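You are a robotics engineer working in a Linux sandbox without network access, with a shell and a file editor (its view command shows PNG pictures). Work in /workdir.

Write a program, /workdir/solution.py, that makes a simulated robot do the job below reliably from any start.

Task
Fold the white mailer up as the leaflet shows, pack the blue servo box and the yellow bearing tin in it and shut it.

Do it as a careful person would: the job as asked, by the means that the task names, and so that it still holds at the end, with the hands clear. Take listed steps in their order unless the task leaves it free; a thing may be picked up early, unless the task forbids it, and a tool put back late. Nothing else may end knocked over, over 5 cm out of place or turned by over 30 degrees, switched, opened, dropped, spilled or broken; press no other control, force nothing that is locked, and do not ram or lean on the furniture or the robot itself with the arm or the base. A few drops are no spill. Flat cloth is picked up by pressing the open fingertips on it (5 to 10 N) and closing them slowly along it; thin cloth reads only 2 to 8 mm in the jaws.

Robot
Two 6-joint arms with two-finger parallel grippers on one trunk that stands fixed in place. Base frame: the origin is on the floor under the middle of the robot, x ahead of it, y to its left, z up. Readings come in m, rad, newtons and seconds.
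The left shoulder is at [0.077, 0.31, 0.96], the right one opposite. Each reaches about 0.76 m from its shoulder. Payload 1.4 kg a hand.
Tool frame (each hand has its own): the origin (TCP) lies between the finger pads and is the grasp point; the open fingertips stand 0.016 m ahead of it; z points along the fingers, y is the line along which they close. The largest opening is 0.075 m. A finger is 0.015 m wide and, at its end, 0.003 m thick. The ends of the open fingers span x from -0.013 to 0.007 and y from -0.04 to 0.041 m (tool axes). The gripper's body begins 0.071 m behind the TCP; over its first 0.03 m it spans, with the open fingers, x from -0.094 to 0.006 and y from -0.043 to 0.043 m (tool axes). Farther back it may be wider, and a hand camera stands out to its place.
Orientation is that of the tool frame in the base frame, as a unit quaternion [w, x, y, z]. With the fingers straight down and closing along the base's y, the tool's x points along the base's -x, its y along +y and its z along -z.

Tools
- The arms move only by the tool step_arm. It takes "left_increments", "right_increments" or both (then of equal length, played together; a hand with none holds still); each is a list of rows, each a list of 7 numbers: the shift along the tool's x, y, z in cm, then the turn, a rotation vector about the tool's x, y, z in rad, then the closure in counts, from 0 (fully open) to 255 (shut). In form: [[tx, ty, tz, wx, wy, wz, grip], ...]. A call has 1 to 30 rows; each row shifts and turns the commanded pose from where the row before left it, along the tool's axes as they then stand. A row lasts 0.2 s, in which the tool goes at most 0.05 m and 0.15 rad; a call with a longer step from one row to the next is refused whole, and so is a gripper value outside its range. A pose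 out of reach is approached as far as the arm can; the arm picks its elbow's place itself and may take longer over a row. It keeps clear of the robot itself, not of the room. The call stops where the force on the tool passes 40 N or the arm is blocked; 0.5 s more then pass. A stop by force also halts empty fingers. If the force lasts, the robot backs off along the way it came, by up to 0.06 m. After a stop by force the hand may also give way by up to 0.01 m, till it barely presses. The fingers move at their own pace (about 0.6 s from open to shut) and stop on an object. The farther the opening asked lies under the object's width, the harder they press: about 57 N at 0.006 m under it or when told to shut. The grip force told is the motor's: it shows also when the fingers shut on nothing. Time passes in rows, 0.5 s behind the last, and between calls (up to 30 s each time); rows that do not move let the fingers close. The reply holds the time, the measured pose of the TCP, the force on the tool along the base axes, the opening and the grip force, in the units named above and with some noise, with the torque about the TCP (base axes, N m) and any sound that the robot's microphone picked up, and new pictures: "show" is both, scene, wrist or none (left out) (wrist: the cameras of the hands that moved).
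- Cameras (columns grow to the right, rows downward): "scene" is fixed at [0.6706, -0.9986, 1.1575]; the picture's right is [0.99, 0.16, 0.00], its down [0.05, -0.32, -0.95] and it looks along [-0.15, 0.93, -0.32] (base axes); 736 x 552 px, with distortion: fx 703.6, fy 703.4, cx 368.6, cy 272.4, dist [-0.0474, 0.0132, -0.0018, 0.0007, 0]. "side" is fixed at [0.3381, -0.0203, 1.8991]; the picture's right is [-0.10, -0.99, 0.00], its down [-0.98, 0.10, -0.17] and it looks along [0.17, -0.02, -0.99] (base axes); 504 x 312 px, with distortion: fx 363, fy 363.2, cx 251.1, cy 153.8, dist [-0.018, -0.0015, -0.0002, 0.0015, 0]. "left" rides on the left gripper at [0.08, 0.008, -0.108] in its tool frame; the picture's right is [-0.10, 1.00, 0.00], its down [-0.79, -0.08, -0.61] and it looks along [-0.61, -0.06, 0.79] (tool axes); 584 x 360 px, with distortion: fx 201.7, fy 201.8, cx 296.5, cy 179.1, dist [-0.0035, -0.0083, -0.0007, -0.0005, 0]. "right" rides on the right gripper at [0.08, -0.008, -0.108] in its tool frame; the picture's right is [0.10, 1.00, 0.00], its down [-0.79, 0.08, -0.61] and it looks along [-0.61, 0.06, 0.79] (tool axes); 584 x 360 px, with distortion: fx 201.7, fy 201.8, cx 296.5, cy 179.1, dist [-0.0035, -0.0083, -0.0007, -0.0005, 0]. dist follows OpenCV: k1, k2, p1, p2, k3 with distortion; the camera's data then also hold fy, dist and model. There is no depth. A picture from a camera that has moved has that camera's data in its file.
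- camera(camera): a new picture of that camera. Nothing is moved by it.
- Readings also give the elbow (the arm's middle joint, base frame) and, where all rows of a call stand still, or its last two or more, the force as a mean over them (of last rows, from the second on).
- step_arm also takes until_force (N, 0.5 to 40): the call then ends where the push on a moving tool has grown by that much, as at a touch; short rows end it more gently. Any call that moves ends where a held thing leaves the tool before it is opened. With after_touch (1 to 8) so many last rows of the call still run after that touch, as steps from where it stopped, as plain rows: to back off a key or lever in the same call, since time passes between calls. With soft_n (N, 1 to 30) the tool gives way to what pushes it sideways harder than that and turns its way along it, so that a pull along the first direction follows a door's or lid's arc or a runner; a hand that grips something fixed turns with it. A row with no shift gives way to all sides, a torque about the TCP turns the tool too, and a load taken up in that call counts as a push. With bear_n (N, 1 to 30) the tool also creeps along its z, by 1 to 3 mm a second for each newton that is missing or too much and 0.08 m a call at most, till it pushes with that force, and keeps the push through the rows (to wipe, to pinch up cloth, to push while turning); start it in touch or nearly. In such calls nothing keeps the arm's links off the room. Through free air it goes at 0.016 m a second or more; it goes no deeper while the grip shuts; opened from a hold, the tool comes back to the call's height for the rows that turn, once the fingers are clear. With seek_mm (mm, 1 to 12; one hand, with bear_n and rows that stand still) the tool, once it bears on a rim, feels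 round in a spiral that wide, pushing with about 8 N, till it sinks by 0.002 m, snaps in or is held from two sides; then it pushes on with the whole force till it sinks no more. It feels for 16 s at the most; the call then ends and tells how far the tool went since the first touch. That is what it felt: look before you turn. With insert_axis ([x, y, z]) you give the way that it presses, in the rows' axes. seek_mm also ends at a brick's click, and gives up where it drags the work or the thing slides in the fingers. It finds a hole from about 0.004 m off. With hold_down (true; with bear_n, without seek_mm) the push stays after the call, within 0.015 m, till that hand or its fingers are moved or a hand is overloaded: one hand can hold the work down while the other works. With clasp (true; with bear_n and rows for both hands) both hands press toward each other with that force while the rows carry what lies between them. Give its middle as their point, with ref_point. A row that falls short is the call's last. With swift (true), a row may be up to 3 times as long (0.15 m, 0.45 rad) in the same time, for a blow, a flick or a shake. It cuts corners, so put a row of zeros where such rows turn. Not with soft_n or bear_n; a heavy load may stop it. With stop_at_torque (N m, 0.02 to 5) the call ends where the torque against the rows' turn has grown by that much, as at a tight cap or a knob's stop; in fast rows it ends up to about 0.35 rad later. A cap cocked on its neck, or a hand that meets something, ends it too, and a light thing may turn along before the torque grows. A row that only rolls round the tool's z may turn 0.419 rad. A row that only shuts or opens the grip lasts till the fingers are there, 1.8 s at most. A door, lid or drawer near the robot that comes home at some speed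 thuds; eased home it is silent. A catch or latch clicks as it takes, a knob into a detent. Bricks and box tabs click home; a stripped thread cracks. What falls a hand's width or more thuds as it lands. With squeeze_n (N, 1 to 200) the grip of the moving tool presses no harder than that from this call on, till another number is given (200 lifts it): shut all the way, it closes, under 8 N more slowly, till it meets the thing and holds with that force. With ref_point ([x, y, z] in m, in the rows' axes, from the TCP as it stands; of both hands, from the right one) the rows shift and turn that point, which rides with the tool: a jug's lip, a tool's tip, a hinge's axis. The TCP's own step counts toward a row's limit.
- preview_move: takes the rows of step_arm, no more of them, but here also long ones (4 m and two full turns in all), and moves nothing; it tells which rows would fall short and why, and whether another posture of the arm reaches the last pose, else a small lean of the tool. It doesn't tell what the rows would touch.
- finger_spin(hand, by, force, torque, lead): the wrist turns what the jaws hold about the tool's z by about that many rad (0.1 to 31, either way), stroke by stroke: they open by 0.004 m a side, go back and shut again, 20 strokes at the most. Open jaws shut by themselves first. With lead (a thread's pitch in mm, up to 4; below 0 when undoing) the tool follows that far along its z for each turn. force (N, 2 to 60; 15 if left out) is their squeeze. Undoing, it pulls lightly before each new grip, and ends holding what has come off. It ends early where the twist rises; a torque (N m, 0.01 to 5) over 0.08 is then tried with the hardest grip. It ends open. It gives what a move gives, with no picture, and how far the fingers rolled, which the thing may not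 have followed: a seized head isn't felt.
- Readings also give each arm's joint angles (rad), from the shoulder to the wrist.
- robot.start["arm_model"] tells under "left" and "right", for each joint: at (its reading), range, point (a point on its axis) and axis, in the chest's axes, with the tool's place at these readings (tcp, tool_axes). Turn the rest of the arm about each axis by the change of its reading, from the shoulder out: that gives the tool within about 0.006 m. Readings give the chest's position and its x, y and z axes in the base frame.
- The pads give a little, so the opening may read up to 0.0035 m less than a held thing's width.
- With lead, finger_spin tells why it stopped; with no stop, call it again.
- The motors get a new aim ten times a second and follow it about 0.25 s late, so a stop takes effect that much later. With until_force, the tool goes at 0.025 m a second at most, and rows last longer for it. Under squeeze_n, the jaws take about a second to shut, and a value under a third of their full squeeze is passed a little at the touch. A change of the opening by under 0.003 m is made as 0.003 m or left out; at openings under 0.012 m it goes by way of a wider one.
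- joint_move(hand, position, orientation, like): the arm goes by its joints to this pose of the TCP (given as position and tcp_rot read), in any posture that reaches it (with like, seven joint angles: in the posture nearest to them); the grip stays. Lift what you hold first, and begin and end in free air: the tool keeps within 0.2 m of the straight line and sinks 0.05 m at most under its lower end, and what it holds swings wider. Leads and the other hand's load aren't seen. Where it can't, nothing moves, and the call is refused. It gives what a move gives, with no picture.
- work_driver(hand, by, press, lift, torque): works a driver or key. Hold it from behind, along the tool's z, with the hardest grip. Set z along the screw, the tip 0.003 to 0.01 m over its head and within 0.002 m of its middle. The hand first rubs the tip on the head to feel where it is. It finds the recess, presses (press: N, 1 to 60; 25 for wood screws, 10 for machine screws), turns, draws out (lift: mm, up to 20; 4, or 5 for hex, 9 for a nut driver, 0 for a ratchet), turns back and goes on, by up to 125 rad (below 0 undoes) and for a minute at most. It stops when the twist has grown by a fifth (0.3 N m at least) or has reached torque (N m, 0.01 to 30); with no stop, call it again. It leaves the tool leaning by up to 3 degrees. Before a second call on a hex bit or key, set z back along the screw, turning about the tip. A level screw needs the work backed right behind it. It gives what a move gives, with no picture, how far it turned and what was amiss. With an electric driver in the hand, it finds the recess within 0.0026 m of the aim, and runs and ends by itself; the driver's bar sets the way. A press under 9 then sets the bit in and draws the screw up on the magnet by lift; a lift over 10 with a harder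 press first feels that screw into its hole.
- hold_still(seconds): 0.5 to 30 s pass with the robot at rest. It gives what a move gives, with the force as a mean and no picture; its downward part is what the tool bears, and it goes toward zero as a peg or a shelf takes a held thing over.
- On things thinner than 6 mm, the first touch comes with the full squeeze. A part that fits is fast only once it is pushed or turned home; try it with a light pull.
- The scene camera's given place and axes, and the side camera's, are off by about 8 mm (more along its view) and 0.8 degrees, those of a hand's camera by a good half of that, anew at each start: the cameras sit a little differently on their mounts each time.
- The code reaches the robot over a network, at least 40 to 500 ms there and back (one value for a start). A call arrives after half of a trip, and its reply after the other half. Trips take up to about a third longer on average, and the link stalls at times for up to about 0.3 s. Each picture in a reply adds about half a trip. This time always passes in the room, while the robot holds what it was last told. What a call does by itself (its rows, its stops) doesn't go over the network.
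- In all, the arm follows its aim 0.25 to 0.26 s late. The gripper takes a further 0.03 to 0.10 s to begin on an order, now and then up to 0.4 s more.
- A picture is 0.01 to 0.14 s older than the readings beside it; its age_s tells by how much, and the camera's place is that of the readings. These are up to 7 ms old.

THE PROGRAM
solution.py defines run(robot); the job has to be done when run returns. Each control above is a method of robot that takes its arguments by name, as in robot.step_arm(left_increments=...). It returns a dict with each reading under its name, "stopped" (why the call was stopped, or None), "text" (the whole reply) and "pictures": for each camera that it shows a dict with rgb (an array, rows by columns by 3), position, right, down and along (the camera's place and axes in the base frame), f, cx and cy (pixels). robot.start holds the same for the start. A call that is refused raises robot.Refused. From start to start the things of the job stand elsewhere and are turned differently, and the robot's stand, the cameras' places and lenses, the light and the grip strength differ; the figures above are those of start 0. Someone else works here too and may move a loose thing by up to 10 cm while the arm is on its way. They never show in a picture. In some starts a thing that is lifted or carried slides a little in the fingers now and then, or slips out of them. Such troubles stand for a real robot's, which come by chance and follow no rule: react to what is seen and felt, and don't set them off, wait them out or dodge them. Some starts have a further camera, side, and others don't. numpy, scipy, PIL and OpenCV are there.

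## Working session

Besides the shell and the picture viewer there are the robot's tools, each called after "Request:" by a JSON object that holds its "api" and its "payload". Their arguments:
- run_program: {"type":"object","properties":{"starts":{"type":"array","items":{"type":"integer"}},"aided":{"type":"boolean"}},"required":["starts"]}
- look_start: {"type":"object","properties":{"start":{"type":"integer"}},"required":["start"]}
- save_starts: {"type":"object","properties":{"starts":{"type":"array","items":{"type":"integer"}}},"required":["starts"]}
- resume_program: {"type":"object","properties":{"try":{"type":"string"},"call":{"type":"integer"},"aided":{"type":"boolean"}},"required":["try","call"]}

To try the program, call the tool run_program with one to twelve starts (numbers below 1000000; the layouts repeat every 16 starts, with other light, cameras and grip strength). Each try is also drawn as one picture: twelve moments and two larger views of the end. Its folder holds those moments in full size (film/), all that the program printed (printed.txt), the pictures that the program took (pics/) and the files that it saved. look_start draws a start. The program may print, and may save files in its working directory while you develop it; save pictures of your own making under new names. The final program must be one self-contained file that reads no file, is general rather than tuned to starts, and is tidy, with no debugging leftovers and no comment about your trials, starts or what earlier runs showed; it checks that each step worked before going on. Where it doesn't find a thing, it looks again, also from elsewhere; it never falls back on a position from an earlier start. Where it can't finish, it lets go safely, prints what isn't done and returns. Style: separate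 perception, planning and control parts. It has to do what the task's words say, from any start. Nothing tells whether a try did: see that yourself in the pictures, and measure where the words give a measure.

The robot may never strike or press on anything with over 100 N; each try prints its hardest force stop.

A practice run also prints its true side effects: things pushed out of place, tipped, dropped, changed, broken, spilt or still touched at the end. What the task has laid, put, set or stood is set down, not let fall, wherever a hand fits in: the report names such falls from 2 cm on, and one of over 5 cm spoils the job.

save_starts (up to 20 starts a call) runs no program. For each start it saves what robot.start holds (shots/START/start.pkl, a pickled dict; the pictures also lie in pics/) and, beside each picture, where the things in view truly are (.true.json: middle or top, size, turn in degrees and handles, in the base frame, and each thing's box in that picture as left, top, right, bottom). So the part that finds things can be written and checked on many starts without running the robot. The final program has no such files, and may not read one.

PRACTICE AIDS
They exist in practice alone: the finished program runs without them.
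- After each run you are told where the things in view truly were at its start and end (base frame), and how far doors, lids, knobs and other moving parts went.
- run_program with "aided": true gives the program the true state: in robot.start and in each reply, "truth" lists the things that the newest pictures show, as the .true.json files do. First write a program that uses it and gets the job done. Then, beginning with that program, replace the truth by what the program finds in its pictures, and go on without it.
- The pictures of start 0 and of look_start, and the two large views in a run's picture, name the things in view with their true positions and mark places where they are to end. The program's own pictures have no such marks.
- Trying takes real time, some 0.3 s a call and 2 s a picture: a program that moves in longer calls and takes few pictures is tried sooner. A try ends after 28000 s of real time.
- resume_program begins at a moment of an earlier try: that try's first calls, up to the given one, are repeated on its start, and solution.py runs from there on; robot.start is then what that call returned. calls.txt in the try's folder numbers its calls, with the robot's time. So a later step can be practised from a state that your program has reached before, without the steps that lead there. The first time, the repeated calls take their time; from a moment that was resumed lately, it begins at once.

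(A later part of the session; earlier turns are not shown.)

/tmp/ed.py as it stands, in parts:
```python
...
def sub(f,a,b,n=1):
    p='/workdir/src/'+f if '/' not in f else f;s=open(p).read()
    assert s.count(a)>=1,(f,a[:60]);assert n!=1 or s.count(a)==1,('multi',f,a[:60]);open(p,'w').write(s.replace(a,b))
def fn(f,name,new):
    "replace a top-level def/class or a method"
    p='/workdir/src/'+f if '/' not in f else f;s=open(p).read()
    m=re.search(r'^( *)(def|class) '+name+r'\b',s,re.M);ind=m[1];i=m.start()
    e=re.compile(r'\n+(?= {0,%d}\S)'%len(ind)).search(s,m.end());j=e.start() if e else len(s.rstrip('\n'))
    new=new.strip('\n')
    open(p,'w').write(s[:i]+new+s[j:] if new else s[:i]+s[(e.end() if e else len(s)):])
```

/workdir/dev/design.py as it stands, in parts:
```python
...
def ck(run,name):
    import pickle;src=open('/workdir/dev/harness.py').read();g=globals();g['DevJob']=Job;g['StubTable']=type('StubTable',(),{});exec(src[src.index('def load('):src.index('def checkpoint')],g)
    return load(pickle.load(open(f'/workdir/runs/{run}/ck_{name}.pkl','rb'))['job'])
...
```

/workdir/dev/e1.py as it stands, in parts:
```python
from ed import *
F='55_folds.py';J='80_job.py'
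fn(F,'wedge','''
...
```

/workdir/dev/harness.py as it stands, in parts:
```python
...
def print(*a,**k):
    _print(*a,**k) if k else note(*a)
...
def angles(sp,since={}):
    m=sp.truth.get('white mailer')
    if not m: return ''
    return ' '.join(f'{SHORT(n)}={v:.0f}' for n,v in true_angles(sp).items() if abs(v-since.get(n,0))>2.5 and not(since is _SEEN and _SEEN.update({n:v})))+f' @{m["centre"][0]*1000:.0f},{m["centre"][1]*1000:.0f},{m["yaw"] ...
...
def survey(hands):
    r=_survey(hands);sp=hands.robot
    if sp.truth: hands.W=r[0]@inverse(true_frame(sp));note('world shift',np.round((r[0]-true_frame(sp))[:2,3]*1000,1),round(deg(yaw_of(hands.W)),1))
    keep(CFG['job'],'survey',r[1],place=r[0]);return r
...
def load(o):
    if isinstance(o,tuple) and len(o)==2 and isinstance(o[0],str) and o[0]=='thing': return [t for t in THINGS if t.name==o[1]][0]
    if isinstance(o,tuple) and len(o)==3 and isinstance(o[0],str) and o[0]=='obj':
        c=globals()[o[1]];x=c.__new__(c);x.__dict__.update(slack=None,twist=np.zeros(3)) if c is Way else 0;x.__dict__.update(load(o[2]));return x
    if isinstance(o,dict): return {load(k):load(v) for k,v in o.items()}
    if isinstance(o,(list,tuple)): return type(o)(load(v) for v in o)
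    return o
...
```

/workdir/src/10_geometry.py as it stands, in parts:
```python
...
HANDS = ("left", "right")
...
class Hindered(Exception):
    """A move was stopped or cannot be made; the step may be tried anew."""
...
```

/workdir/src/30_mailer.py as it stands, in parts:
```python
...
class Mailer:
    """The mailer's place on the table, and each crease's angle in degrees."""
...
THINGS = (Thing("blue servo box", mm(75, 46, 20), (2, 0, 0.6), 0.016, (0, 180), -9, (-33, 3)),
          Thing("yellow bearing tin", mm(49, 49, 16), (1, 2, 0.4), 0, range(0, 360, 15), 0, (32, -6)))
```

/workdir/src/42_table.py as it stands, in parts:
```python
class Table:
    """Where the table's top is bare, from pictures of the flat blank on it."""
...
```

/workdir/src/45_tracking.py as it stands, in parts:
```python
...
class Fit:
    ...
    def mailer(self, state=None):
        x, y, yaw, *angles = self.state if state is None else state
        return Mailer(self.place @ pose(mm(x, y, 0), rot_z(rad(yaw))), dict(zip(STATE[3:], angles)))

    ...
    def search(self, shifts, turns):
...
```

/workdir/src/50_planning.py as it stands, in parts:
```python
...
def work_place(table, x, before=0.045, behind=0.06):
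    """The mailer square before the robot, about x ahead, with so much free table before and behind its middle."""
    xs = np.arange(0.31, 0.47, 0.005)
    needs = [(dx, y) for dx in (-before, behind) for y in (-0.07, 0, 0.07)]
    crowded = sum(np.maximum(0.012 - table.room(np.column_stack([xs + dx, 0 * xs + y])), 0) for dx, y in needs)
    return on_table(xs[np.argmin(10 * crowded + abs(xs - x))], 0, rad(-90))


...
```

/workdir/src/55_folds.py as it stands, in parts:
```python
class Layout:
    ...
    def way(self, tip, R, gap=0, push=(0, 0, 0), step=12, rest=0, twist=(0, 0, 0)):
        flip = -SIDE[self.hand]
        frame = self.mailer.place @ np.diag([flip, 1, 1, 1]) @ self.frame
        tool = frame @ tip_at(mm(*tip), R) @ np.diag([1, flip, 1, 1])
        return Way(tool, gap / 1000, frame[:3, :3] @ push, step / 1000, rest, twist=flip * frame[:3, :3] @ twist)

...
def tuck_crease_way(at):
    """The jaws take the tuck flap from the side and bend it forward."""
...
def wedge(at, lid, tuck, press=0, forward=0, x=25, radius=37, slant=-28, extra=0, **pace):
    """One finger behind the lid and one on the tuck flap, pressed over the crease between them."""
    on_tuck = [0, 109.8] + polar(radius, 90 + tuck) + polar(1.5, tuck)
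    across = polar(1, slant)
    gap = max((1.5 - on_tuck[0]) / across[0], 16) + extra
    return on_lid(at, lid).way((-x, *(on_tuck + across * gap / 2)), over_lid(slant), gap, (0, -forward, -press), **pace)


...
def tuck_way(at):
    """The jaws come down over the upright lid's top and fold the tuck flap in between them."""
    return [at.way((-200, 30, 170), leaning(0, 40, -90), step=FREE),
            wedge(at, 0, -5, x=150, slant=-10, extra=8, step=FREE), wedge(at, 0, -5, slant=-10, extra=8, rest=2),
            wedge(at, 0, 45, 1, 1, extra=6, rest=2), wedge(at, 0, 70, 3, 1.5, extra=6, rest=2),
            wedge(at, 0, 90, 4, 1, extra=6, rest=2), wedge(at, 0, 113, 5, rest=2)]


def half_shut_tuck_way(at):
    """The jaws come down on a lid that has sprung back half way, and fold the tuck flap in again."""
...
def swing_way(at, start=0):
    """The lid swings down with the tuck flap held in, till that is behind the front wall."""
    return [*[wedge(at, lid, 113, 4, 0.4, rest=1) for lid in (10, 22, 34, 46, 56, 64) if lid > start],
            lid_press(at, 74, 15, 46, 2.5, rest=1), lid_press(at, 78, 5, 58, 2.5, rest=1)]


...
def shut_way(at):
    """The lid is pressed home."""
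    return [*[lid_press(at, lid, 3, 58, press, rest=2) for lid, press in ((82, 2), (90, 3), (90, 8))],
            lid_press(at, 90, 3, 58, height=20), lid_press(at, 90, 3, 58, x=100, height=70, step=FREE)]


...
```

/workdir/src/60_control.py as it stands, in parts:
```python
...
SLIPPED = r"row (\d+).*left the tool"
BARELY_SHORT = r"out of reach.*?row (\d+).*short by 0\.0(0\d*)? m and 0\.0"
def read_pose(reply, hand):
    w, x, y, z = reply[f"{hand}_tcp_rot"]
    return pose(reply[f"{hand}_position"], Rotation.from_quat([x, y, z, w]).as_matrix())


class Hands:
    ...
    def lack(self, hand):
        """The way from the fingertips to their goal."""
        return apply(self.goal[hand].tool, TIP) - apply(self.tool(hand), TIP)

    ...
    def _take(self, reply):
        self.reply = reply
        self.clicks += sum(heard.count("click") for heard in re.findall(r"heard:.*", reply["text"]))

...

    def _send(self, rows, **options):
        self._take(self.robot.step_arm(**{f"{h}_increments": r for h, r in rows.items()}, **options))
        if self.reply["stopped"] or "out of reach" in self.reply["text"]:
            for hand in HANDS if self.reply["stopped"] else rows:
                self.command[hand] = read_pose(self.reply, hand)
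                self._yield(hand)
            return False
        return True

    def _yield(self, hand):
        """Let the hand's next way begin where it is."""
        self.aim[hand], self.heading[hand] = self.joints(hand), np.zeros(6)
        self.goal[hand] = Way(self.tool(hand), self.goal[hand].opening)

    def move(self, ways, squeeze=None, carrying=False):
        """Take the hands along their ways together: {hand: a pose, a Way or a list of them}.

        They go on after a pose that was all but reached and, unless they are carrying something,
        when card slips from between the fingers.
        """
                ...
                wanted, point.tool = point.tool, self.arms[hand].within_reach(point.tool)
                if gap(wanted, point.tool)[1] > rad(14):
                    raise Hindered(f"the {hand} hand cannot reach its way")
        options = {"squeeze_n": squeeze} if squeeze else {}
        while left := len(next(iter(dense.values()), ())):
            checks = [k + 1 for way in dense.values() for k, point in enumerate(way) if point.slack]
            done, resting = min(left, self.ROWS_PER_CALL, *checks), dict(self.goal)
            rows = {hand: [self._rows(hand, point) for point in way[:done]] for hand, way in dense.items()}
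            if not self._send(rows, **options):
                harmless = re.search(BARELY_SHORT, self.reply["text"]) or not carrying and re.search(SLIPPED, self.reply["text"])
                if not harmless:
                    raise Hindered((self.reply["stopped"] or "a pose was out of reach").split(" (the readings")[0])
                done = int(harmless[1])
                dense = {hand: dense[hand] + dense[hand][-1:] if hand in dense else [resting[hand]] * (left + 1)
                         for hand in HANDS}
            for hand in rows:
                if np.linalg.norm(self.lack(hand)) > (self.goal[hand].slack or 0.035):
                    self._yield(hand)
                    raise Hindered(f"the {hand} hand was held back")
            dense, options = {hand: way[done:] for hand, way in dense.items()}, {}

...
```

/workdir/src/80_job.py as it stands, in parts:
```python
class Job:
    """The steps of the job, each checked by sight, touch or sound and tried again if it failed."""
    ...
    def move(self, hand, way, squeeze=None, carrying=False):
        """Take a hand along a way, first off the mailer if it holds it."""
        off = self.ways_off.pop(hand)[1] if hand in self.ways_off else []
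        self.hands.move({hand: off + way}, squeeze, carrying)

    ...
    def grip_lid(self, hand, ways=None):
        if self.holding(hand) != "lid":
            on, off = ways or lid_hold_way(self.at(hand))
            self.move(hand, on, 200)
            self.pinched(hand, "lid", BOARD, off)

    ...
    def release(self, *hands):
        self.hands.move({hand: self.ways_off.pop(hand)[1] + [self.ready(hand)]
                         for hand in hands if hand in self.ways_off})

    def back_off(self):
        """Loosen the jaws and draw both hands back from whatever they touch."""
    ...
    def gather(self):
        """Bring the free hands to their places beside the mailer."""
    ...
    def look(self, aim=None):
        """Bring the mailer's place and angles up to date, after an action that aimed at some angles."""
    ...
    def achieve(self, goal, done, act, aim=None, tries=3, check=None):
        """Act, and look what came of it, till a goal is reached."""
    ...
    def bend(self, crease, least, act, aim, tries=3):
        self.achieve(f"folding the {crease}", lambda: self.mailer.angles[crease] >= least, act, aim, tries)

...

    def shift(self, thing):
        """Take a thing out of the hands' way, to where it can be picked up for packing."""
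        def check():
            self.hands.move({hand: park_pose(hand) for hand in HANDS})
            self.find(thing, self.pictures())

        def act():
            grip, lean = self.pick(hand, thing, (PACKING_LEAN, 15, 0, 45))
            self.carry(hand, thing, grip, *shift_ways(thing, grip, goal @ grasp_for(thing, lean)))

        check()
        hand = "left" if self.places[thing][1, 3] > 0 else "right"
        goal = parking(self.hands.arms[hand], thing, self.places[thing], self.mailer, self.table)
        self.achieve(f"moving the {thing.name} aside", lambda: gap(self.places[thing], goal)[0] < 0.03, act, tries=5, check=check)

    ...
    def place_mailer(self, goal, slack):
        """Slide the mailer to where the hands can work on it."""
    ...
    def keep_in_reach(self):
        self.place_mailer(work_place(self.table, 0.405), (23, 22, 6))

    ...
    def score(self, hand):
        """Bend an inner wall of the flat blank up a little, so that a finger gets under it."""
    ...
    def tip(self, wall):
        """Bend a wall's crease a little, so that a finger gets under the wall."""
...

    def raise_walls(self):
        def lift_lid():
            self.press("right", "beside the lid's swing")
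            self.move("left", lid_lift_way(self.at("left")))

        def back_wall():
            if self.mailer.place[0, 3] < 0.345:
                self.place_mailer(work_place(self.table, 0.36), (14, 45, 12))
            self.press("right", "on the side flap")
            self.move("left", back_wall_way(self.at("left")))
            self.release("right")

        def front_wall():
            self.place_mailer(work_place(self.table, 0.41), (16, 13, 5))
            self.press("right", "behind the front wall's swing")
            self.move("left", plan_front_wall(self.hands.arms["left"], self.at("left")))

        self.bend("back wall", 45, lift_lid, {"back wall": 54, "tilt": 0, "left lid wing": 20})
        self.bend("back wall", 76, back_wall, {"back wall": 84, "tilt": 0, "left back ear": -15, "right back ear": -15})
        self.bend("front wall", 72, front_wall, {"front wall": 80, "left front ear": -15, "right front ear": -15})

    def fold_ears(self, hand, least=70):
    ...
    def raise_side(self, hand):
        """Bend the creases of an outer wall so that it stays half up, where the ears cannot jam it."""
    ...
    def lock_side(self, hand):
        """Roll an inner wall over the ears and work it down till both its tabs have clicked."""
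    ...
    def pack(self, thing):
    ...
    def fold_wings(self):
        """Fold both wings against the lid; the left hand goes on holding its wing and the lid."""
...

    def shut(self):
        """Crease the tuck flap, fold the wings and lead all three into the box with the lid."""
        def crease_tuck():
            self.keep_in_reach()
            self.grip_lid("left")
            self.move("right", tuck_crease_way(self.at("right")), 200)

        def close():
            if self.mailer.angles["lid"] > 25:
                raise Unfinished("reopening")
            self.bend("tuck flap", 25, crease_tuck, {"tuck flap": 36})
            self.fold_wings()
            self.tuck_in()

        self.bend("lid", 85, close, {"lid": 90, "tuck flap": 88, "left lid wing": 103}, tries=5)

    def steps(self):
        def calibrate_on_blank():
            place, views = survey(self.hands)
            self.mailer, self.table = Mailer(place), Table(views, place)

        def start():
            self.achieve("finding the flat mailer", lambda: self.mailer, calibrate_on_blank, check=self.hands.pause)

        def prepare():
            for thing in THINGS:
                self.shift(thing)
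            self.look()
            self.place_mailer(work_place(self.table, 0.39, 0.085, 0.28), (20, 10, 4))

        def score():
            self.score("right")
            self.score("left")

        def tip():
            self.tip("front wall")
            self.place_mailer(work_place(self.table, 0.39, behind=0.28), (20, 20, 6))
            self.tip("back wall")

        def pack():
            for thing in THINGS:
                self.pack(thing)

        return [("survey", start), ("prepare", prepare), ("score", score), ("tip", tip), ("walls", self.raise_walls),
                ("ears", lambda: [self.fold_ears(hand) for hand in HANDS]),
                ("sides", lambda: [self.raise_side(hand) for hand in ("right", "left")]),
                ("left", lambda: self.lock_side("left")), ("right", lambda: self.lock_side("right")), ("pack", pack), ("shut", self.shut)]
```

```bash
cd /workdir; sed -n 400,565p src/55_folds.py; cat dev/x.py; cat dev/harness.py; cat dev/ed.py
```

```text
    Returns the way to the wing, the folding, and the way off. A flat wing takes a hard push before it gives.
    """
    push = 3 * (at.angle("lid wing") < 45)
    fold = [lid_jaws(at, 38, 0, 20, (0, -push / 2, 0)), lid_jaws(at, 35, -9, 26, (0, -push, 0), rest=3),
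            lid_jaws(at, 28, -20, 34, (0, -push / 1.5, 0)), lid_jaws(at, 12, -32, 44, (1.5, -1, 0), rest=2),
            lid_jaws(at, -10, -36, 48), lid_jaws(at, -28, -30, 42, rest=2), lid_jaws(at, -42, -20, 30),
            lid_jaws(at, -42, -3, 0, rest=seconds(2))]
    fold[3].slack = 0.017
    return ([lid_jaws(at, 100, 22, 16, step=FREE), lid_jaws(at, 38, 22, 16, rest=1)], fold,
            [lid_jaws(at, -42, -30, 36), lid_jaws(at, -30, -62, 75, rest=1), lid_jaws(at, 30, -62, 75, step=20),
             lid_jaws(at, 100, -50, 75, step=FREE)])


def bracing(hold, way):
    """The way of a hand that stays in its hold and takes up the pushes along the other hand's way."""
    return [Way(hold.tool, hold.opening, -point.push,
                twist=np.cross(apply(hold.tool, TIP) - apply(point.tool, TIP), point.push)) for point in way]


def over_lid(slant):
    return rot_x(rad(slant)) @ rot_y(rad(-60)) @ DOWN


def wedge(at, lid, tuck, press=0, forward=0, x=25, radius=37, slant=-28, extra=0, **pace):
    """One finger behind the lid and one on the tuck flap, pressed over the crease between them."""
    on_tuck = [0, 109.8] + polar(radius, 90 + tuck) + polar(1.5, tuck)
    across = polar(1, slant)
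    gap = max((1.5 - on_tuck[0]) / across[0], 16) + extra
    return on_lid(at, lid).way((-x, *(on_tuck + across * gap / 2)), over_lid(slant), gap, (0, -forward, -press), **pace)


def rim_hold_way(at):
    """A finger lies on a side wall's top and presses the box to the table; and its way off."""
    def tip(x, z, push=0, **pace):
        return at.way((x, -20, z), leaning(0, 62, -90), push=(push / 10, 0, -push), **pace)

    return ([tip(-140, 105, step=FREE), tip(-92, 78), tip(-92, 66, 1, step=5), tip(-92, 66, 19, rest=1)],
            [tip(-92, 66, 1), tip(-97, 78), tip(-150, 105, step=25)])


def tuck_way(at):
    """The jaws come down over the upright lid's top and fold the tuck flap in between them."""
    return [at.way((-200, 30, 170), leaning(0, 40, -90), step=FREE),
            wedge(at, 0, -5, x=150, slant=-10, extra=8, step=FREE), wedge(at, 0, -5, slant=-10, extra=8, rest=2),
            wedge(at, 0, 45, 1, 1, extra=6, rest=2), wedge(at, 0, 70, 3, 1.5, extra=6, rest=2),
            wedge(at, 0, 90, 4, 1, extra=6, rest=2), wedge(at, 0, 113, 5, rest=2)]


def half_shut_tuck_way(at):
    """The jaws come down on a lid that has sprung back half way, and fold the tuck flap in again."""
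    def jaws(lower, tuck, push=0, **more):
        forward, press = polar(push, tuck)
        return wedge(at, at.angle("lid") + lower, tuck, press, forward, radius=40,
                     slant=np.interp(tuck, (55, 90, 113), (-56, -39, -27)), **more)

    above = jaws(-10, 55, extra=6, rest=1)
    return [at.way((-200, 0, 170), leaning(0, 40, -90), step=FREE), raised(jaws(-10, 55, x=130, extra=6), 25), raised(above, 15), above,
            *[jaws(lower, tuck, push, step=8, rest=2) for lower, tuck, push in (
                (3, 60, 0), (7, 75, 0.7), (6, 90, 1.5), (4, 103, 2.4), (3, 113, 3.5))]]


def swing_way(at, start=0):
    """The lid swings down with the tuck flap held in, till that is behind the front wall."""
    return [*[wedge(at, lid, 113, 4, 0.4, rest=1) for lid in (10, 22, 34, 46, 56, 64) if lid > start],
            lid_press(at, 74, 15, 46, 2.5, rest=1), lid_press(at, 78, 5, 58, 2.5, rest=1)]


def lid_press(at, lid, slant, gap, press=0, x=25, height=0, **pace):
    """The rear finger on the lid's back, with the other one clear of the front wall."""
    finger = 1000 * apply(on_lid(at, lid).frame, mm(-x, 4, 78)) + [0, 0, height]
    return at.way(finger - [0, *polar(gap / 2, slant)], over_lid(slant), gap, (0, 0, -press), **pace)


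def shut_way(at):
    """The lid is pressed home."""
    return [*[lid_press(at, lid, 3, 58, press, rest=2) for lid, press in ((82, 2), (90, 3), (90, 8))],
            lid_press(at, 90, 3, 58, height=20), lid_press(at, 90, 3, 58, x=100, height=70, step=FREE)]


def grasp_for(thing, lean):
    """The tool's pose in a thing's frame when it holds the thing across its width."""
    R = leaning(0, lean)
    return tip_at(mm(thing.grip + 11 * R[0, 2], 0, 4 + 6 * R[0, 2]), R)


def pick_way(grip):
    """Down to a thing with open jaws, and the grip."""
    low = Way(grip, OPENING, step=0.01, rest=1)
    return [raised(low, 85, rest=2), raised(low, 38, step=0.025), low, Way(grip, 0, rest=7)]


def plan_pick(arm, thing, place, leans, near=None):
    """The grasp that the arm takes most freely, turned much like the pose near: the tool's pose and its lean."""
    for lean in leans:
        grips = [place @ pose(R=rot_z(rad(turn))) @ grasp_for(thing, lean) for turn in thing.turns]
        scores = np.array([ease(arm, pick_way(grip)) for grip in grips])
        if scores.max() >= 0.6:
            turns = [0 if near is None else gap(grip, near)[1] for grip in grips]
            return grips[np.argmax(np.where(scores >= 0.6, np.minimum(scores, 4) - 10 * np.array(turns), -np.inf))], lean
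    raise Hindered(f"the {thing.name} is out of reach")


def parking(arm, thing, place, mailer, table):
    """Where a thing should lie while the mailer is folded."""
    side = -SIDE[arm.hand]
    with suppress(Hindered):
        if side * place[1, 3] > 0.395 and plan_pick(arm, thing, place, [PACKING_LEAN]):
            return place
    x, y = (v.ravel() for v in np.meshgrid(np.arange(0.39, 0.52, 0.01), side * np.arange(0.36, 0.49, 0.01)))
    spots = np.column_stack([x, y, np.full(len(x), TABLE_Z)])
    to_blank = np.linalg.norm(spots[:, None] - apply(mailer.place, RIM), axis=2).min(1)
    crowded = np.maximum(0.06 - table.room(spots), 0) + np.maximum(0.07 - to_blank, 0)
    cost = 20 * crowded + 5 * np.maximum(0.42 - abs(y), 0) + np.linalg.norm(spots - place[:3, 3], axis=1)
    spot = spots[cost.argmin()]
    return on_table(*spot[:2], np.arctan2(*(spot - arm_root(arm.hand))[1::-1]))


def put_way(thing, grip, height):
    """Down from a height till the thing stands; and the way off with the jaws loosened."""
    low, loose = Way(grip, 0, -2 * UP, step=0.006, rest=1), Way(grip, thing.size[1] + 0.009, rest=3)
    down = [raised(low, height, step=0.02), *([raised(low, 18, step=0.015)] if height > 30 else []), low]
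    return down, [loose, withdrawn(raised(loose, 3), 75, step=0.015)]


def shift_ways(thing, grip, goal):
    """A held thing is carried just over the table to another place; and the way off."""
    down, off = put_way(thing, goal, 15)
    return [raised(Way(grip, 0), 15, step=0.01), *down], off


def footprint(thing, place, mailer):
    """Points all over a thing's under side, in mm in the mailer."""
    x, y = (v.ravel() for v in np.meshgrid(*[np.linspace(-0.5, 0.5, 9)] * 2))
    points = np.column_stack([x, y, 0 * x])[(np.hypot(x, y) <= 0.5) | (not thing.round)] * thing.size
    return 1000 * apply(inverse(mailer.place) @ place, points)


def lies_inside(thing, place, mailer):
    return (abs(footprint(thing, place, mailer)[:, :2]) < (98, 63)).all()


def free_slot(thing, taken):
    """The thing's own place in the mailer, or the nearest one where it and the jaws keep off these points."""
    slots = np.array([(x, y) for x in range(-44, 45, 4) for y in range(-14, 15, 4)] + [thing.slot])
    apart = abs(slots[:, None] - np.reshape(taken, (-1, 3))[:, :2])
    clashes = (apart < 500 * thing.size[[1, 0]] + (12, 3)).all(2).sum(1)
    return slots[np.argmin(100 * clashes + np.linalg.norm(slots - thing.slot, axis=1))]


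def pack_ways(mailer, hand, thing, grip, slot):
    """A held thing is carried low up to the mailer, over its front corner and in; and the way off."""
    def over(x, y, height=0, opening=0, **pace):
        place = mailer.place @ pose(mm(x, y, 3 + height), rot_z(np.pi / 2))
        return Way(place @ grasp_for(thing, PACKING_LEAN), opening, **pace)

    (x, y), beside = slot, 190 * SIDE[hand]
    down, off = put_way(thing, over(x, y).tool, 76)
    return ([raised(Way(grip, 0), 22, step=0.012), over(beside, y - 35, 20), over(beside, y - 35, 82, step=0.025),
             over(x, y - 35, 80, step=0.025), *down],
            [*off, over(x, y - 50, 92, off[0].opening)])


PACKING_LEAN = 32


CFG.update(verbose=True)
def main(sp):
    job,name=restore(sp);CFG['job']=job;self=job;H=job.hands;h='right'
    def rec(tag):
        q=H.joints(h);r=H.reply;w=np.r_[r[h+'_contact_force'],r[h+'_torque']]
        T,p,a=arm_chain(h,q);tau=np.cross(a,T[:3,3]-p)@w[:3]+a@w[3:]
        note(tag,'cmd-q',np.round(deg(backward(h,H.command[h])-q),2),'wr',np.round(-deg(tau/JOINT_STIFFNESS),2),'hd',H.heading[h].round(0))
    H.pause(0.5);rec('before');note(H.reply['text'])
    x,y,z,w=Rotation.from_matrix(H.command[h][:3,:3]).as_quat()
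    H._take(sp.joint_move(hand=h,position=list(map(float,H.command[h][:3,3])),orientation=[float(v) for v in(w,x,y,z)]));rec('synced');note(H.reply['text'][:900])
    H.pause(0.5);rec('pause')
    self.mailer=self.mailer.folded({"lid":47,"tuck flap":60,"left lid wing":103})
    at=self.at('right');way=half_shut_tuck_way(at)
    CFG['verbose']=False
    for p in [way[0],way[1],self.ready(h),raised(self.ready(h),-30),self.ready(h,75)]:
        H.move({h:Way(p.tool,rest=2)});rec('move');H.pause(0.5);rec('pause')
    H.move({h:self.ready(h)})
    CFG['verbose']=True
    self.look({"lid":47,"tuck flap":60,"left lid wing":103})
    at=self.at('right')
    self.press("left", "on the rim")
    for p in half_shut_tuck_way(at)+swing_way(at,at.angle('lid')+4):
        CFG['goal']=np.round(apply(inverse(H.W@true_frame(sp))@p.tool,TIP)*1000).astype(int)
        self.move(h,[p],10);rec('   ')
    self.release("left")
    self.move("right", shut_way(at));rec('end')
    self.look({"lid": 90, "tuck flap": 88});rec('end')
# development only
import pickle,glob,os,time,traceback,inspect
np.set_printoptions(precision=4,suppress=True,linewidth=170)
_LOG=open('log.txt','w');SHOTS=[];CFG=dict(truth=True,stop=None,verbose=False)
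def note(*a): print(*a,file=_LOG,flush=True)
_print=print
def print(*a,**k):
    _print(*a,**k) if k else note(*a)
SHORT=lambda n:''.join(w[0] for w in n.replace('white mailer ','').split()).upper()
class Spy:
    def __init__(s,robot): s.r=robot;s.start=robot.start;s.n=0;s.Refused=robot.Refused;s.last=robot.start;s.truth={};s.tag='';s._tr(robot.start)
    def _tr(s,r):
        t=r.get('truth')
        if isinstance(t,dict): t=t['things']
        s.fresh={x['name']:x for x in t or []};s.truth.update(s.fresh)
    def __getattr__(s,name):
        f=getattr(s.r,name)
        def g(**k):
            r=f(**k);s.n+=1;s._tr(r)
            if 'time_s' in r: s.last=r
            extra=[l for l in r['text'].split('\n') if l and not any(l.startswith(k) for k in('left_','right_','chest','time_s','left joints allow','right joints allow','taken','stops so far'))]
            if extra or r['stopped']: note('  #%d'%s.n,*[e.split('(the readings')[0] if 'reach' not in e else e for e in extra or [r['stopped']]])
            return r
        return g
def pic(v): return dict(rgb=v.rgb,shown=np.packbits(v.shown),position=v.pose[:3,3],right=v.pose[:3,0],down=v.pose[:3,1],along=v.pose[:3,2],f=v.focal[0],fy=v.focal[1],cx=v.centre[0],cy=v.centre[1],dist=v.distortion)
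def keep(job,kind,views,**more):
    h=job.hands;sp=h.robot
    SHOTS.append(dict(kind=kind,tag=f'{sp.tag} #{sp.n}',pics=[(getattr(v,'name',''),pic(v)) for v in views],truth=dict(sp.truth),tools={k:h.tool(k) for k in HANDS},widths={k:h.width(k) for k in HANDS},W=getattr(h,'W',None),
        prior=job.mailer and (job.mailer.place,dict(job.mailer.angles)),held={k:v[0] for k,v in job.ways_off.items()},**more))
_look=Hands.look
def _look2(self,camera):
    v=_look(self,camera);v.name=camera;return v
Hands.look=_look2
def true_frame(sp,n='white mailer'):
    m=sp.truth[n];return on_table(*m['centre'][:2],rad(m['yaw']))
def true_angles(sp): return {k:sp.truth['white mailer '+k]['now'] for k in CREASES if 'white mailer '+k in sp.truth}
def angles(sp,since={}):
    m=sp.truth.get('white mailer')
    if not m: return ''
    return ' '.join(f'{SHORT(n)}={v:.0f}' for n,v in true_angles(sp).items() if abs(v-since.get(n,0))>2.5 and not(since is _SEEN and _SEEN.update({n:v})))+f' @{m["centre"][0]*1000:.0f},{m["centre"][1]*1000:.0f},{m["yaw"]:.0f}'+(f' tilt {m["tilt"]}' if m.get('tilt') else '')
def where(hands,h,B,tip=TIP): return np.round(apply(inverse(B)@hands.tool(h),tip)*1000).astype(int)
_move=Hands.move;_SEEN={}
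def _move2(self,ways,*a,**k):
    fr=[f.function for f in inspect.stack(0)[1:7] if f.function not in('move','<lambda>','achieve','bend','<dictcomp>','_move2')];sp=self.robot
    if fr[0] not in('look','release','hold','press'): sp.tag=fr[0] if fr[0]!='act' else fr[1]
    if fr[0] in CFG.get('fine',()) and len(ways)==1 and isinstance(next(iter(ways.values())),list) and len(next(iter(ways.values())))>1:
        (h,w),=ways.items()
        for p in w:
            CFG['goal']=np.round(apply(inverse(self.W@true_frame(sp))@getattr(p,'tool',p),TIP)*1000).astype(int);_move2(self,{h:[p]},*a,**k)
            if CFG.get('pics'): keep(CFG['job'],'fine',[self.look(c) for c in CFG['pics']]);note('      >',len(SHOTS)-1,angles(sp,_SEEN).split('@')[0]) if 0 else 0
        return
    try: _move(self,ways,*a,**k)
    finally:
        if ways and CFG['verbose'] and hasattr(self,'W') and fr[0]!='look':
            note(f' {sp.n}',fr[0],*[f"{h[0]}{where(self,h,self.W@true_frame(sp))} w{self.width(h)*1000:.0f}/{self.reply[h+'_gripper_force']:.0f} F{np.linalg.norm(self.reply[h+'_contact_force']):.0f}" for h in (HANDS if CFG.get('both') else ways)],*([f"g{CFG.pop('goal')}"] if 'goal' in CFG else []),angles(sp,_SEEN))
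Hands.move=_move2
class StubTable:
    def __init__(s,edge,far): s.edge,s.far=edge,far
    def room(s,p): p=np.asarray(p);return np.minimum(np.minimum(p[...,0]-s.edge,s.far-p[...,0]),np.minimum(.5-p[...,1],p[...,1]+.55))
LAY=[(.485,-.023,.35,.78),(.379,-.068,.24,.72),(.41,.05,.24,.72),(.394,-.128,.25,.72),(.366,-.091,.25,.72),(.458,-.053,.245,.72),(.469,-.124,.255,.72),(.298,.017,.13,.61),(.4,-.18,.21,.68),(.394,-.123,.22,.70),(.431,-.095,.28,.74),(.434,-.181,.245,.72),(.427,.054,.26,.72),(.317,-.038,.19,.66),(.395,-.116,.25,.72),(.341,-.129,.19,.66)]
DevJob=Job
def tmailer(job):
    sp=job.hands.robot;t=sp.truth['white mailer'].get('tilt',0);t=t if t>2 else 0
    return Mailer(job.hands.W@true_frame(sp)@pose(mm(0,-56.5*(1-np.cos(rad(t))),0)),{**true_angles(sp),'tilt':t})
_track=track;_q=Fit.quality
def _q2(s): CFG['fit']=s;return _q(s)
Fit.quality=_q2
def track(views,before,aim,fixed=()):
    job=CFG['job'];sp=job.hands.robot;keep(job,'look',views,aim=dict(aim),fixed=list(fixed));t0=time.time()
    m=_track(views,before,aim,fixed);f=CFG['fit'];e=f.mailer();SHOTS[-1]['found']=(e.place,e.angles,f.quality())
    txt=f'LOOK {sp.n} [{len(SHOTS)-1}] q{f.quality():.2f} '+' '.join(f'{SHORT(n)}={v:.0f}' for n,v in e.angles.items() if abs(v-before.angles[n])>5)+f' @{e.place[0,3]*1000:.0f},{e.place[1,3]*1000:.0f},{deg(yaw_of(e.place)):.0f}'
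    if sp.truth:
        t=tmailer(job);o=inverse(t.place)@e.place
        bad=' '.join(f'{SHORT(n)}:{t.angles[n]:.0f}>{v:.0f}' for n,v in e.angles.items() if abs(v-t.angles[n])>11)
        if abs(o[:2,3]).max()>.004 or abs(yaw_of(o))>rad(1.7): bad+=f' place{o[0,3]*1000:.0f},{o[1,3]*1000:.0f},{deg(yaw_of(o)):.1f}'
        txt+=' ERR '+bad if bad else ''
    note(txt+(f' {time.time()-t0:.0f}s' if time.time()-t0>40 else ''));return m
_ft=find_thing
def find_thing(views,thing,mailer):
    job=CFG['job'];sp=job.hands.robot;keep(job,'thing',views,thing=thing.name);p=_ft(views,thing,mailer);txt=f'find {thing.name[0]} [{len(SHOTS)-1}] '
    if p is None: txt+='NONE'
    else:
        txt+=f'{p[0,3]*1000:.0f},{p[1,3]*1000:.0f}'
        if thing.name in sp.truth: o=inverse(job.hands.W@true_frame(sp,thing.name))@p;txt+=f' off {np.linalg.norm(o[:2,3])*1000:.0f}'
    note(txt);return p
_survey=survey
def survey(hands):
    r=_survey(hands);sp=hands.robot
    if sp.truth: hands.W=r[0]@inverse(true_frame(sp));note('world shift',np.round((r[0]-true_frame(sp))[:2,3]*1000,1),round(deg(yaw_of(hands.W)),1))
    keep(CFG['job'],'survey',r[1],place=r[0]);return r
class _P(pickle.Pickler):
    def persistent_id(s,o):
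        if isinstance(o,Spy): return 'spy'
        if isinstance(o,type) and globals().get(o.__name__) is o and o.__module__==Job.__module__: return o.__name__
def dump(job):
    def enc(o):
        if isinstance(o,Spy): return None
        if isinstance(o,Thing): return ('thing',o.name)
        if type(o).__module__==Job.__module__: return ('obj',type(o).__name__,enc({k:v for k,v in o.__dict__.items() if k not in('reply','views')}))
        if isinstance(o,dict): return {enc(k):enc(v) for k,v in o.items()}
        if isinstance(o,(list,tuple)): return type(o)(enc(v) for v in o)
        return o
    return enc(job)
def load(o):
    if isinstance(o,tuple) and len(o)==2 and isinstance(o[0],str) and o[0]=='thing': return [t for t in THINGS if t.name==o[1]][0]
    if isinstance(o,tuple) and len(o)==3 and isinstance(o[0],str) and o[0]=='obj':
        c=globals()[o[1]];x=c.__new__(c);x.__dict__.update(slack=None,twist=np.zeros(3)) if c is Way else 0;x.__dict__.update(load(o[2]));return x
    if isinstance(o,dict): return {load(k):load(v) for k,v in o.items()}
    if isinstance(o,(list,tuple)): return type(o)(load(v) for v in o)
    return o
def checkpoint(job,name):
    sp=job.hands.robot;r=job.hands.reply=sp.hold_still(seconds=0.5)
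    pickle.dump(dict(job=dump(job),n=sp.n,truth=sp.truth,name=name,key=(r['time_s'],r['left_position'],r['right_position'])),open(f'ck_{name}.pkl','wb'));note(f'== {name} call {sp.n} t={r["time_s"]:.0f}')
def restore(sp):
    r=sp.start
    if r['time_s']==0: return DevJob(sp),None
    best=None
    for f in glob.glob('/workdir/runs/*/ck_*.pkl'):
        c=pickle.load(open(f,'rb'))
        if 'job' not in c: continue
        k=c['key'];e=abs(k[0]-r['time_s'])*0.001+np.abs(np.r_[k[1],k[2]]-np.r_[r['left_position'],r['right_position']]).sum()-1e-14*os.path.getmtime(f)
        if best is None or e<best[0]: best=(e,c,f)
    e,c,f=best;note('resumed',f,round(e,4));job=load(c['job']);job.mailer=Mailer(job.mailer.place,job.mailer.angles);job.views=None;job.__dict__.setdefault('locked',{h for h in HANDS if job.stands(h)});job.hands.robot=sp;job.hands.reply=r;sp.n=c['n'];sp.truth={**c['truth'],**sp.truth};_SEEN.update(true_angles(sp))
    return job,c['name']
def main(sp):
    job,name=restore(sp);CFG['job']=job;steps=job.steps();names=[n for n,_ in steps]
    for n,f in steps[names.index(name)+1 if name else 0:]:
        f();checkpoint(job,n)
        if n==CFG['stop']: break
def run(robot):
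    sp=Spy(robot);t=time.time()
    try: main(sp)
    except Exception as e: note(traceback.format_exc()[-(90 if isinstance(e,Unfinished) else 500):])
    finally:
        note('END',angles(sp),'calls',sp.n,'real',round(time.time()-t),'from',time.strftime('%H:%M:%S',time.gmtime(t)));pickle.dump(LAGS,open('lags.pkl','wb'));pickle.dump(SHOTS,open('shots.pkl','wb'))
LAGS=[];_send=Hands._send
def _send2(self,rows,**o):
    ok=_send(self,rows,**o)
    for h in rows: LAGS.append(dict(hand=h,ok=ok,tag=self.robot.tag,n=self.robot.n,cmd=backward(h,self.command[h]),aim=self.aim[h].copy(),heading=self.heading[h].copy(),q=self.joints(h),push=self.goal[h].push,twist=self.goal[h].twist,lack=self.lack(h),friction=self.friction[h].copy(),opening=self.goal[h].opening,width=self.width(h),last=np.array(rows[h][-3:]),wrench=np.r_[self.reply[h+'_contact_force'],self.reply[h+'_torque']]))
    return ok
Hands._send=_send2
import re,sys
def sub(f,a,b,n=1):
    p='/workdir/src/'+f if '/' not in f else f;s=open(p).read()
    assert s.count(a)>=1,(f,a[:60]);assert n!=1 or s.count(a)==1,('multi',f,a[:60]);open(p,'w').write(s.replace(a,b))
def fn(f,name,new):
    "replace a top-level def/class or a method"
    p='/workdir/src/'+f if '/' not in f else f;s=open(p).read()
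    m=re.search(r'^( *)(def|class) '+name+r'\b',s,re.M);ind=m[1];i=m.start()
    e=re.compile(r'\n+(?= {0,%d}\S)'%len(ind)).search(s,m.end());j=e.start() if e else len(s.rstrip('\n'))
    new=new.strip('\n')
    open(p,'w').write(s[:i]+new+s[j:] if new else s[:i]+s[(e.end() if e else len(s)):])
```

```bash
cd /workdir; sed -n 1,75p src/50_planning.py; for s in 33 34; do grep -A1 -E "left the tool|out of reach|force" runs/126_start$s/log.txt | cut -c1-130 | grep -v "^--"; echo; done | head -90
```

```text
# ======================================================================================
# Planning
# ======================================================================================

class Way:
    """A point on a hand's way: its true pose, opening (m), and the push (N) and twist (N m) it is to give.

    The step is the longest row (m) on the leg that leads there and rest is rows spent there.
    With a slack (m), the hand goes on only if it has come that near.
    """

    FREE = 0.03

    def __init__(self, tool, opening=None, push=(0, 0, 0), step=FREE, rest=0, slack=None, twist=(0, 0, 0)):
        self.tool, self.opening = tool, opening
        self.push, self.twist = np.asarray(push, float), np.asarray(twist, float)
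        self.step, self.rest, self.slack = step, rest, slack


HAND_CORNERS = np.array([mm(x, y, z) for xs, ys, zs in (((105,), (-20, 20), (-96, -129)),
                                                        ((-94, 8), (-48, 48), (-54, -84)),
                                                        ((-74, -14), (-28, 28), (-120, -160, -200)))
                         for x in xs for y in ys for z in zs])
SHELF_X, SHELF_Z = 0.16, 0.905


def leaning(bearing, lean, roll=0):
    """Tool axes with the fingers leaning toward a bearing; unrolled, the camera trails (degrees)."""
    return rot_z(rad(bearing)) @ rot_y(-rad(lean)) @ DOWN @ rot_z(rad(roll))


def tip_at(point, R):
    """The tool's pose with the middle of the fingertips at a point."""
    return pose(point - R @ TIP, R)


def tip_drop(R, opening=0.0):
    """How far the fingertips' lowest corner lies under their middle."""
    return 0.0063 * abs(R[2, 0]) + (0.004 + opening / 2) * abs(R[2, 1])


def ease(arm, tools):
    """How freely an arm takes these poses: from 1 on, clear of its joints' ends and the trunk."""
    worst = np.inf
    for tool in tools:
        tool = getattr(tool, "tool", tool)
        corners = apply(tool, HAND_CORNERS)
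        body = np.maximum(corners[:, 0] - SHELF_X, corners[:, 2] - SHELF_Z).min()
        worst = min(worst, joint_room(arm.joints(tool)) / 0.08, body / 0.025)
        if worst < 0:
            break
    return worst


def first_free(arm, plans, enough=1.0):
    """The first of these ways that the arm takes freely, else the freest; and its ease."""
    best = (None, -np.inf)
    for plan in plans:
        score = ease(arm, plan)
        if score > best[1]:
            best = (plan, score)
        if score >= enough:
            break
    return best


# Nooks in the flat blank's rim: a fingertip's place in them, the way out, and the bearings in
# which it can push on the two edges.
NOOKS = [(mm(side * x, y, 0), unit([side * out_x, out_y, 0]), [90 + side * (bearing - 90) for bearing in pushes])
         for side in (1, -1)
         for x, y, out_x, out_y, pushes in ((154, 63, 1, 1, (180, 270)), (154, -63, 1, -1, (180, 90)),
                                            (110, 121, 1, 0.3, (127, 265)), (90, 227, 1, 0.8, (180, 251)))]
NOOKS.append((mm(0, -116, 0), unit([0, -1, 0]), (45, 135)))
CAGES = [(a, b) for a in NOOKS for b in NOOKS
         if a is not b and min(unit(a[0] - b[0]) @ a[1], unit(b[0] - a[0]) @ b[1]) > 0.45]
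  #333 stopped in row 12 (right hand): the held thing left the tool; the commanded pose is now the measured one
 334 tuck_in r[ 46 -31  93] w58/0 F5 L=61 TF=104 LLW=103 LWT=95 LIW=86 @415,6,-87
```

```bash
cd /workdir; for s in 29 30 31 32 33 34; do echo "-- $s"; grep -A1 -E "^  #.*(stopped|reach)" runs/126_start$s/log.txt | cut -c1-100 | grep -v "^--" | paste - - | sed -E 's/the commanded pose.*\t/ | /' | cut -c1-150; done | head -90; grep -n "def ready_way" -A14 src/55_folds.py; grep -n "class Layout" -A32 src/55_folds.py
```

```text
-- 29
  #259 stopped in row 30 (left hand): the held thing left the tool;  |  260 roll l[-88 -18  25] w26/5 F11 LFE=89 LBE=89 LOW=89 LWT=50 LIW=106 @430,1,-
  #302 stopped in row 10 (left hand): the held thing left the tool;  |  303 roll l[-88 -17  23] w27/4 F10 LFE=89 LBE=89 LOW=89 LWT=48 LIW=108 @417,-3,
-- 30
  #342 stopped in row 9 (right hand): the held thing left the tool;  |  344 tuck_in r[ 48 -35  88] w59/1 F4 L=68 TF=77 @395,12,-85
-- 31
-- 32
  #249 stopped in row 26 (left hand): the held thing left the tool;  |  250 roll l[-86 -13  16] w28/1 F3 BW=82 LFE=89 LBE=89 LOW=89 LWT=59 LIW=101 @41
-- 33
  #333 stopped in row 12 (right hand): the held thing left the tool;  |  334 tuck_in r[ 46 -31  93] w58/0 F5 L=61 TF=104 LLW=103 LWT=95 LIW=86 @415,6,
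-- 34
54:def ready_way(at, nearer=0):
55-    """Beside the mailer and above its walls, with the hand's camera on it."""
56-    return at.way((nearer - 190, -25 - nearer / 4, 140 + nearer / 4), leaning(0, 42 - nearer / 10, -90), step=FREE, rest=2)
57-
58-
59-def hold_way(at, x, y, R, force):
60-    """A shut hand comes down on a flat panel and presses it to the table; and its way off."""
61-    def tip(height, push=0, x=x, y=y, **pace):
62-        return at.way((x, y, 3 + height + 1000 * tip_drop(R)), R, push=(0, 0, -push), **pace)
63-
64-    return ([tip(95, x=min(x, -60), y=-25, step=FREE), tip(25, step=25), tip(0, 1, step=7), tip(0, force, rest=1)],
65-            [tip(0, 1), tip(12, step=8), tip(95, x=min(x, -75), y=-25, step=25)])
66-
67-
68-# Each hold's place, attitude and force; the later ones are for a mailer close to the robot.
1:class Layout:
2-    """A frame on the mailer in which ways are laid out, in mm, degrees and newtons.
3-
4-    Ways are written for the left hand and the mailer's left side; the right hand takes
5-    their mirror image.
6-    """
7-
8-    def __init__(self, mailer, hand, frame=np.eye(4)):
9-        self.mailer, self.hand, self.frame = mailer, hand, frame
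10-
11-    def named(self, angles):
12-        """These angles, with the creases of this hand's side under their full names."""
13-        return {name if name in self.mailer.angles else f"{self.hand} {name}": angle for name, angle in angles.items()}
14-
15-    def angle(self, crease):
16-        return self.mailer.angles[crease if crease in PANELS else f"{self.hand} {crease}"]
17-
18-    def crease(self, name):
19-        walls = {wall: self.angle(wall) for wall in ("front wall", "back wall")}
20-        return crease_frame(name if name in PANELS else f"left {name}", walls)
21-
22-    def within(self, frame):
23-        return Layout(self.mailer, self.hand, self.frame @ frame)
24-
25-    def way(self, tip, R, gap=0, push=(0, 0, 0), step=12, rest=0, twist=(0, 0, 0)):
26-        flip = -SIDE[self.hand]
27-        frame = self.mailer.place @ np.diag([flip, 1, 1, 1]) @ self.frame
28-        tool = frame @ tip_at(mm(*tip), R) @ np.diag([1, flip, 1, 1])
29-        return Way(tool, gap / 1000, frame[:3, :3] @ push, step / 1000, rest, twist=flip * frame[:3, :3] @ twist)
30-
31-    def behind(self, crease, along, radius, angle, off, R, push=0, inward=0, sideways=0, **pace):
32-        """Shut fingertips behind a flap that stands at an angle, pushing it on round its crease."""
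33-        frame, turn = self.crease(crease), rot_x(rad(angle))
```

```bash
cd /workdir/dev; cat > e_.py <<'E'
from ed import *
fn('60_control.py','_send','''
    def _send(self, rows, **options):
        self._take(self.robot.step_arm(**{f"{h}_increments": r for h, r in rows.items()}, **options))
        reply = self.reply
        if not reply["stopped"] and "out of reach" not in reply["text"]:
            return None
        for hand in HANDS if reply["stopped"] else rows:
            self._restate(hand)
        return reply

    def _restate(self, hand):
        """After a stop the robot's command is not quite known: give it anew, as the pose that the hand is in."""
        self.command[hand] = read_pose(self.reply, hand)
        with suppress(self.robot.Refused):
            self._take(self.robot.joint_move(hand=hand, position=self.reply[f"{hand}_position"],
                                             orientation=self.reply[f"{hand}_tcp_rot"],
                                             like=self.reply[f"{hand}_joint angles"]))
        self._yield(hand)
''')
sub('60_control.py','''            if not self._send(rows, **options):
                harmless = re.search(BARELY_SHORT, self.reply["text"]) or not carrying and re.search(SLIPPED, self.reply["text"])
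                if not harmless:
                    raise Hindered((self.reply["stopped"] or "a pose was out of reach").split(" (the readings")[0])
''','''            if stop := self._send(rows, **options):
                harmless = re.search(BARELY_SHORT, stop["text"]) or not carrying and re.search(SLIPPED, stop["text"])
                if not harmless:
                    raise Hindered((stop["stopped"] or "a pose was out of reach").split(" (the readings")[0])
''')
sub('60_control.py','''    def _send(self, rows, **options):
''','''    def _send(self, rows, **options):
        """Play rows; if they were cut short, the reply that tells why."""
''')
sub('/workdir/dev/harness.py',"ok=ok,tag","ok=not ok,tag")
fn('80_job.py','tuck_in','''
    def fold_tuck(self):
        """Fold the tuck flap right in against the lid, which the left hand holds, and keep it so."""
        at = self.at("right")
        self.move("right", tuck_way(at), 10)
        for press in (7, 9, 11):
            if self.hands.lack("right")[2] < -0.008:
                self.move("right", [wedge(at, 0, 113, press, rest=2)])
        if self.hands.lack("right")[2] < -0.016:
            raise Hindered("the tuck flap does not fold in")
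        self.move("right", [wedge(at, 0, 113, 3, rest=1)])
        self.release("left")

    def swing_lid(self, way):
        """Lead the tuck flap in behind the front wall, with the box held down."""
        self.press("left", "on the rim")
        self.move("right", way, 10)
        self.release("left")
''')
fn('80_job.py','shut','''
    def shut(self):
        """Crease the tuck flap, fold the wings and lead all three into the box with the lid."""
        def crease_tuck():
            self.keep_in_reach()
            self.grip_lid("left")
            self.move("right", tuck_crease_way(self.at("right")), 200)

        def close():
            lid = self.mailer.angles["lid"]
            if lid <= 30:
                self.place_mailer(work_place(self.table, 0.402), (18, 18, 4.5))
                self.bend("tuck flap", 25, crease_tuck, {"tuck flap": 36})
                self.fold_wings()
                self.fold_tuck()
                self.swing_lid(swing_way(self.at("right")))
            elif lid < 64:
                self.swing_lid(half_shut_tuck_way(self.at("right")) + swing_way(self.at("right"), lid + 4))
            self.move("right", shut_way(self.at("right")))

        self.bend("lid", 85, close, {"lid": 90, "tuck flap": 88, "left lid wing": 103}, tries=6)
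''')
E
python3 e_.py; grep -n "class Hindered" -B1 -A8 ../src/*.py | head -30; grep -n "def lid_jaws" -B12 -A10 ../src/55_folds.py; python3 - <<'E'
import pickle
s=pickle.load(open('/workdir/shots/0/start.pkl','rb'))
print({k:(type(v),v) for k,v in s.items() if k.startswith('left')})
E
cat mk
```

```text
../src/10_geometry.py-26-
../src/10_geometry.py:27:class Hindered(Exception):
../src/10_geometry.py-28-    """A move was stopped or cannot be made; the step may be tried anew."""
../src/10_geometry.py-29-
../src/10_geometry.py-30-
../src/10_geometry.py-31-def mm(*values):
../src/10_geometry.py-32-    return np.array(values, float) / 1000
../src/10_geometry.py-33-
../src/10_geometry.py-34-
../src/10_geometry.py-35-def spaced(reach, step):
349-
350-
351-def side_leave_way(at):
352-    """The jaws open wide enough for a wall that springs apart, and rise."""
353-    return [side_jaws(at, (-3.5, 23), 0, 75, rest=3), side_jaws(at, (8, 55), 0, 75, step=15), side_jaws(at, (8, 100), 0, 75, step=20)]
354-
355-
356-def on_lid(at, angle=0):
357-    """A frame on the lid's hinge, with z up the lid and y out of its back."""
358-    return at.within(pose(mm(0, 56.5, 60.5), rot_x(rad(angle))))
359-
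360-
361:def lid_jaws(at, x, y, gap, push=(0, 0, 0), **pace):
362-    """Jaws that close across the upright lid from its side: the front finger x mm out from the wing's crease."""
363-    return on_lid(at).way((-87.3 - x, y + gap / 2, 60), leaning(0, 60, 180), gap, push, **pace)
364-
365-
366-def lid_hold_way(at, askew=0):
367-    """A hand grips the raised lid over its wing, which squares the lid to jaws that come askew; and its way off."""
368-    slant = rad(at.angle("back wall") - 90)
369-    spot = pose(mm(-87.3, 56.5, 120.5))
370-    lid = at.within(pose(mm(-87.3, 56.5, 1.5) + rot_x(slant) @ mm(0, 0, 119), rot_z(rad(askew)) @ rot_x(slant / 2)) @ inverse(spot))
371-    gap = 70 if askew or slant < -0.06 else 44
{'left_position': (<class 'list'>, [0.2728, 0.4532, 1.0092]), 'left_tcp_rot': (<class 'list'>, [-0.002, -0.002, 1.0, 0.006]), 'left_contact_force': (<class 'list'>, [0.1, 0.0, 0.7]), 'left_torque': (<class 'list'>, [0.02, 0.02, -0.02]), 'left_gripper_width': (<class 'float'>, 0.075), 'left_gripper_force': (<class 'float'>, 0.1), 'left_joint angles': (<class 'list'>, [-0.531, 0.103, 0.0, 1.602, 1.433, 1.583, -0.527]), 'left_elbow': (<class 'list'>, [0.1009, 0.3239, 1.223])}
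#!/bin/bash
# dev/mk [experiment.py] : build a development solution.py
cd /workdir; cat src/[0-9]*.py dev/harness.py $1 > solution.py; python3 -m py_compile solution.py
```

```bash
cd /workdir/dev; cat > e_.py <<'E'
from ed import *
fn('80_job.py','steps','''
    def steps(self):
        """The job's steps in the leaflet's order, by name."""
        return [("finding the mailer", self.find_blank),
                ("making room", self.make_room),
                ("bending the inner walls", lambda: [self.score(hand) for hand in ("right", "left")]),
                ("bending the front and back walls", self.tip_walls),
                ("standing up the front and back walls", self.raise_walls),
                ("folding in the ears", lambda: [self.fold_ears(hand) for hand in HANDS]),
                ("raising the outer walls", lambda: [self.raise_side(hand) for hand in ("right", "left")]),
                ("locking the left inner wall", lambda: self.lock_side("left")),
                ("locking the right inner wall", lambda: self.lock_side("right")),
                ("packing the box and the tin", lambda: [self.pack(thing) for thing in THINGS]),
                ("shutting the lid", self.shut)]

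    def let_go(self):
        """Leave whatever the hands touch and bring them clear."""
        with suppress(Hindered, self.hands.robot.Refused):
            self.back_off()
            if self.mailer:
                self.gather()


def run(robot):
    job = Job(robot)
    steps = job.steps()
    for k, (_, step) in enumerate(steps):
        try:
            step()
        except (Unfinished, Hindered, robot.Refused) as reason:
            job.let_go()
            print(f"Gave up ({reason}). Not done: {'; '.join(name for name, _ in steps[k:])}.")
            return
    print("The mailer is folded, packed and shut.")
''')
sub('80_job.py','''    def shift(self, thing):
''','''    def find_blank(self):
        """Find the flat mailer and the table, and calibrate the cameras and the arms on the way."""
        def act():
            place, views = survey(self.hands)
            self.mailer, self.table = Mailer(place), Table(views, place)

        self.achieve("finding the flat mailer", lambda: self.mailer, act, check=self.hands.pause)

    def make_room(self):
        """Move the things aside and slide the blank between the hands."""
        for thing in THINGS:
            self.shift(thing)
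        self.look()
        self.place_mailer(work_place(self.table, 0.39, 0.085, 0.28), (20, 10, 4))

    def shift(self, thing):
''')
sub('80_job.py','''    def raise_walls(self):
''','''    def tip_walls(self):
        self.tip("front wall")
        self.place_mailer(work_place(self.table, 0.39, behind=0.28), (20, 20, 6))
        self.tip("back wall")

    def raise_walls(self):
''')
sub('/workdir/dev/harness.py',"steps=job.steps();names=[n for n,_ in steps]","names='survey prepare score tip walls ears sides left right pack shut'.split();steps=list(zip(names,[f for _,f in job.steps()]))")
E
python3 e_.py; echo "CFG.update(verbose=True)" > x.py; cd ..; dev/mk dev/x.py; sed -n 20,30p src/10_geometry.py
```

```text
UP = np.array([0.0, 0.0, 1.0])


class Unfinished(Exception):
    """The job cannot go on; the message says what is not done."""


class Hindered(Exception):
    """A move was stopped or cannot be made; the step may be tried anew."""
```

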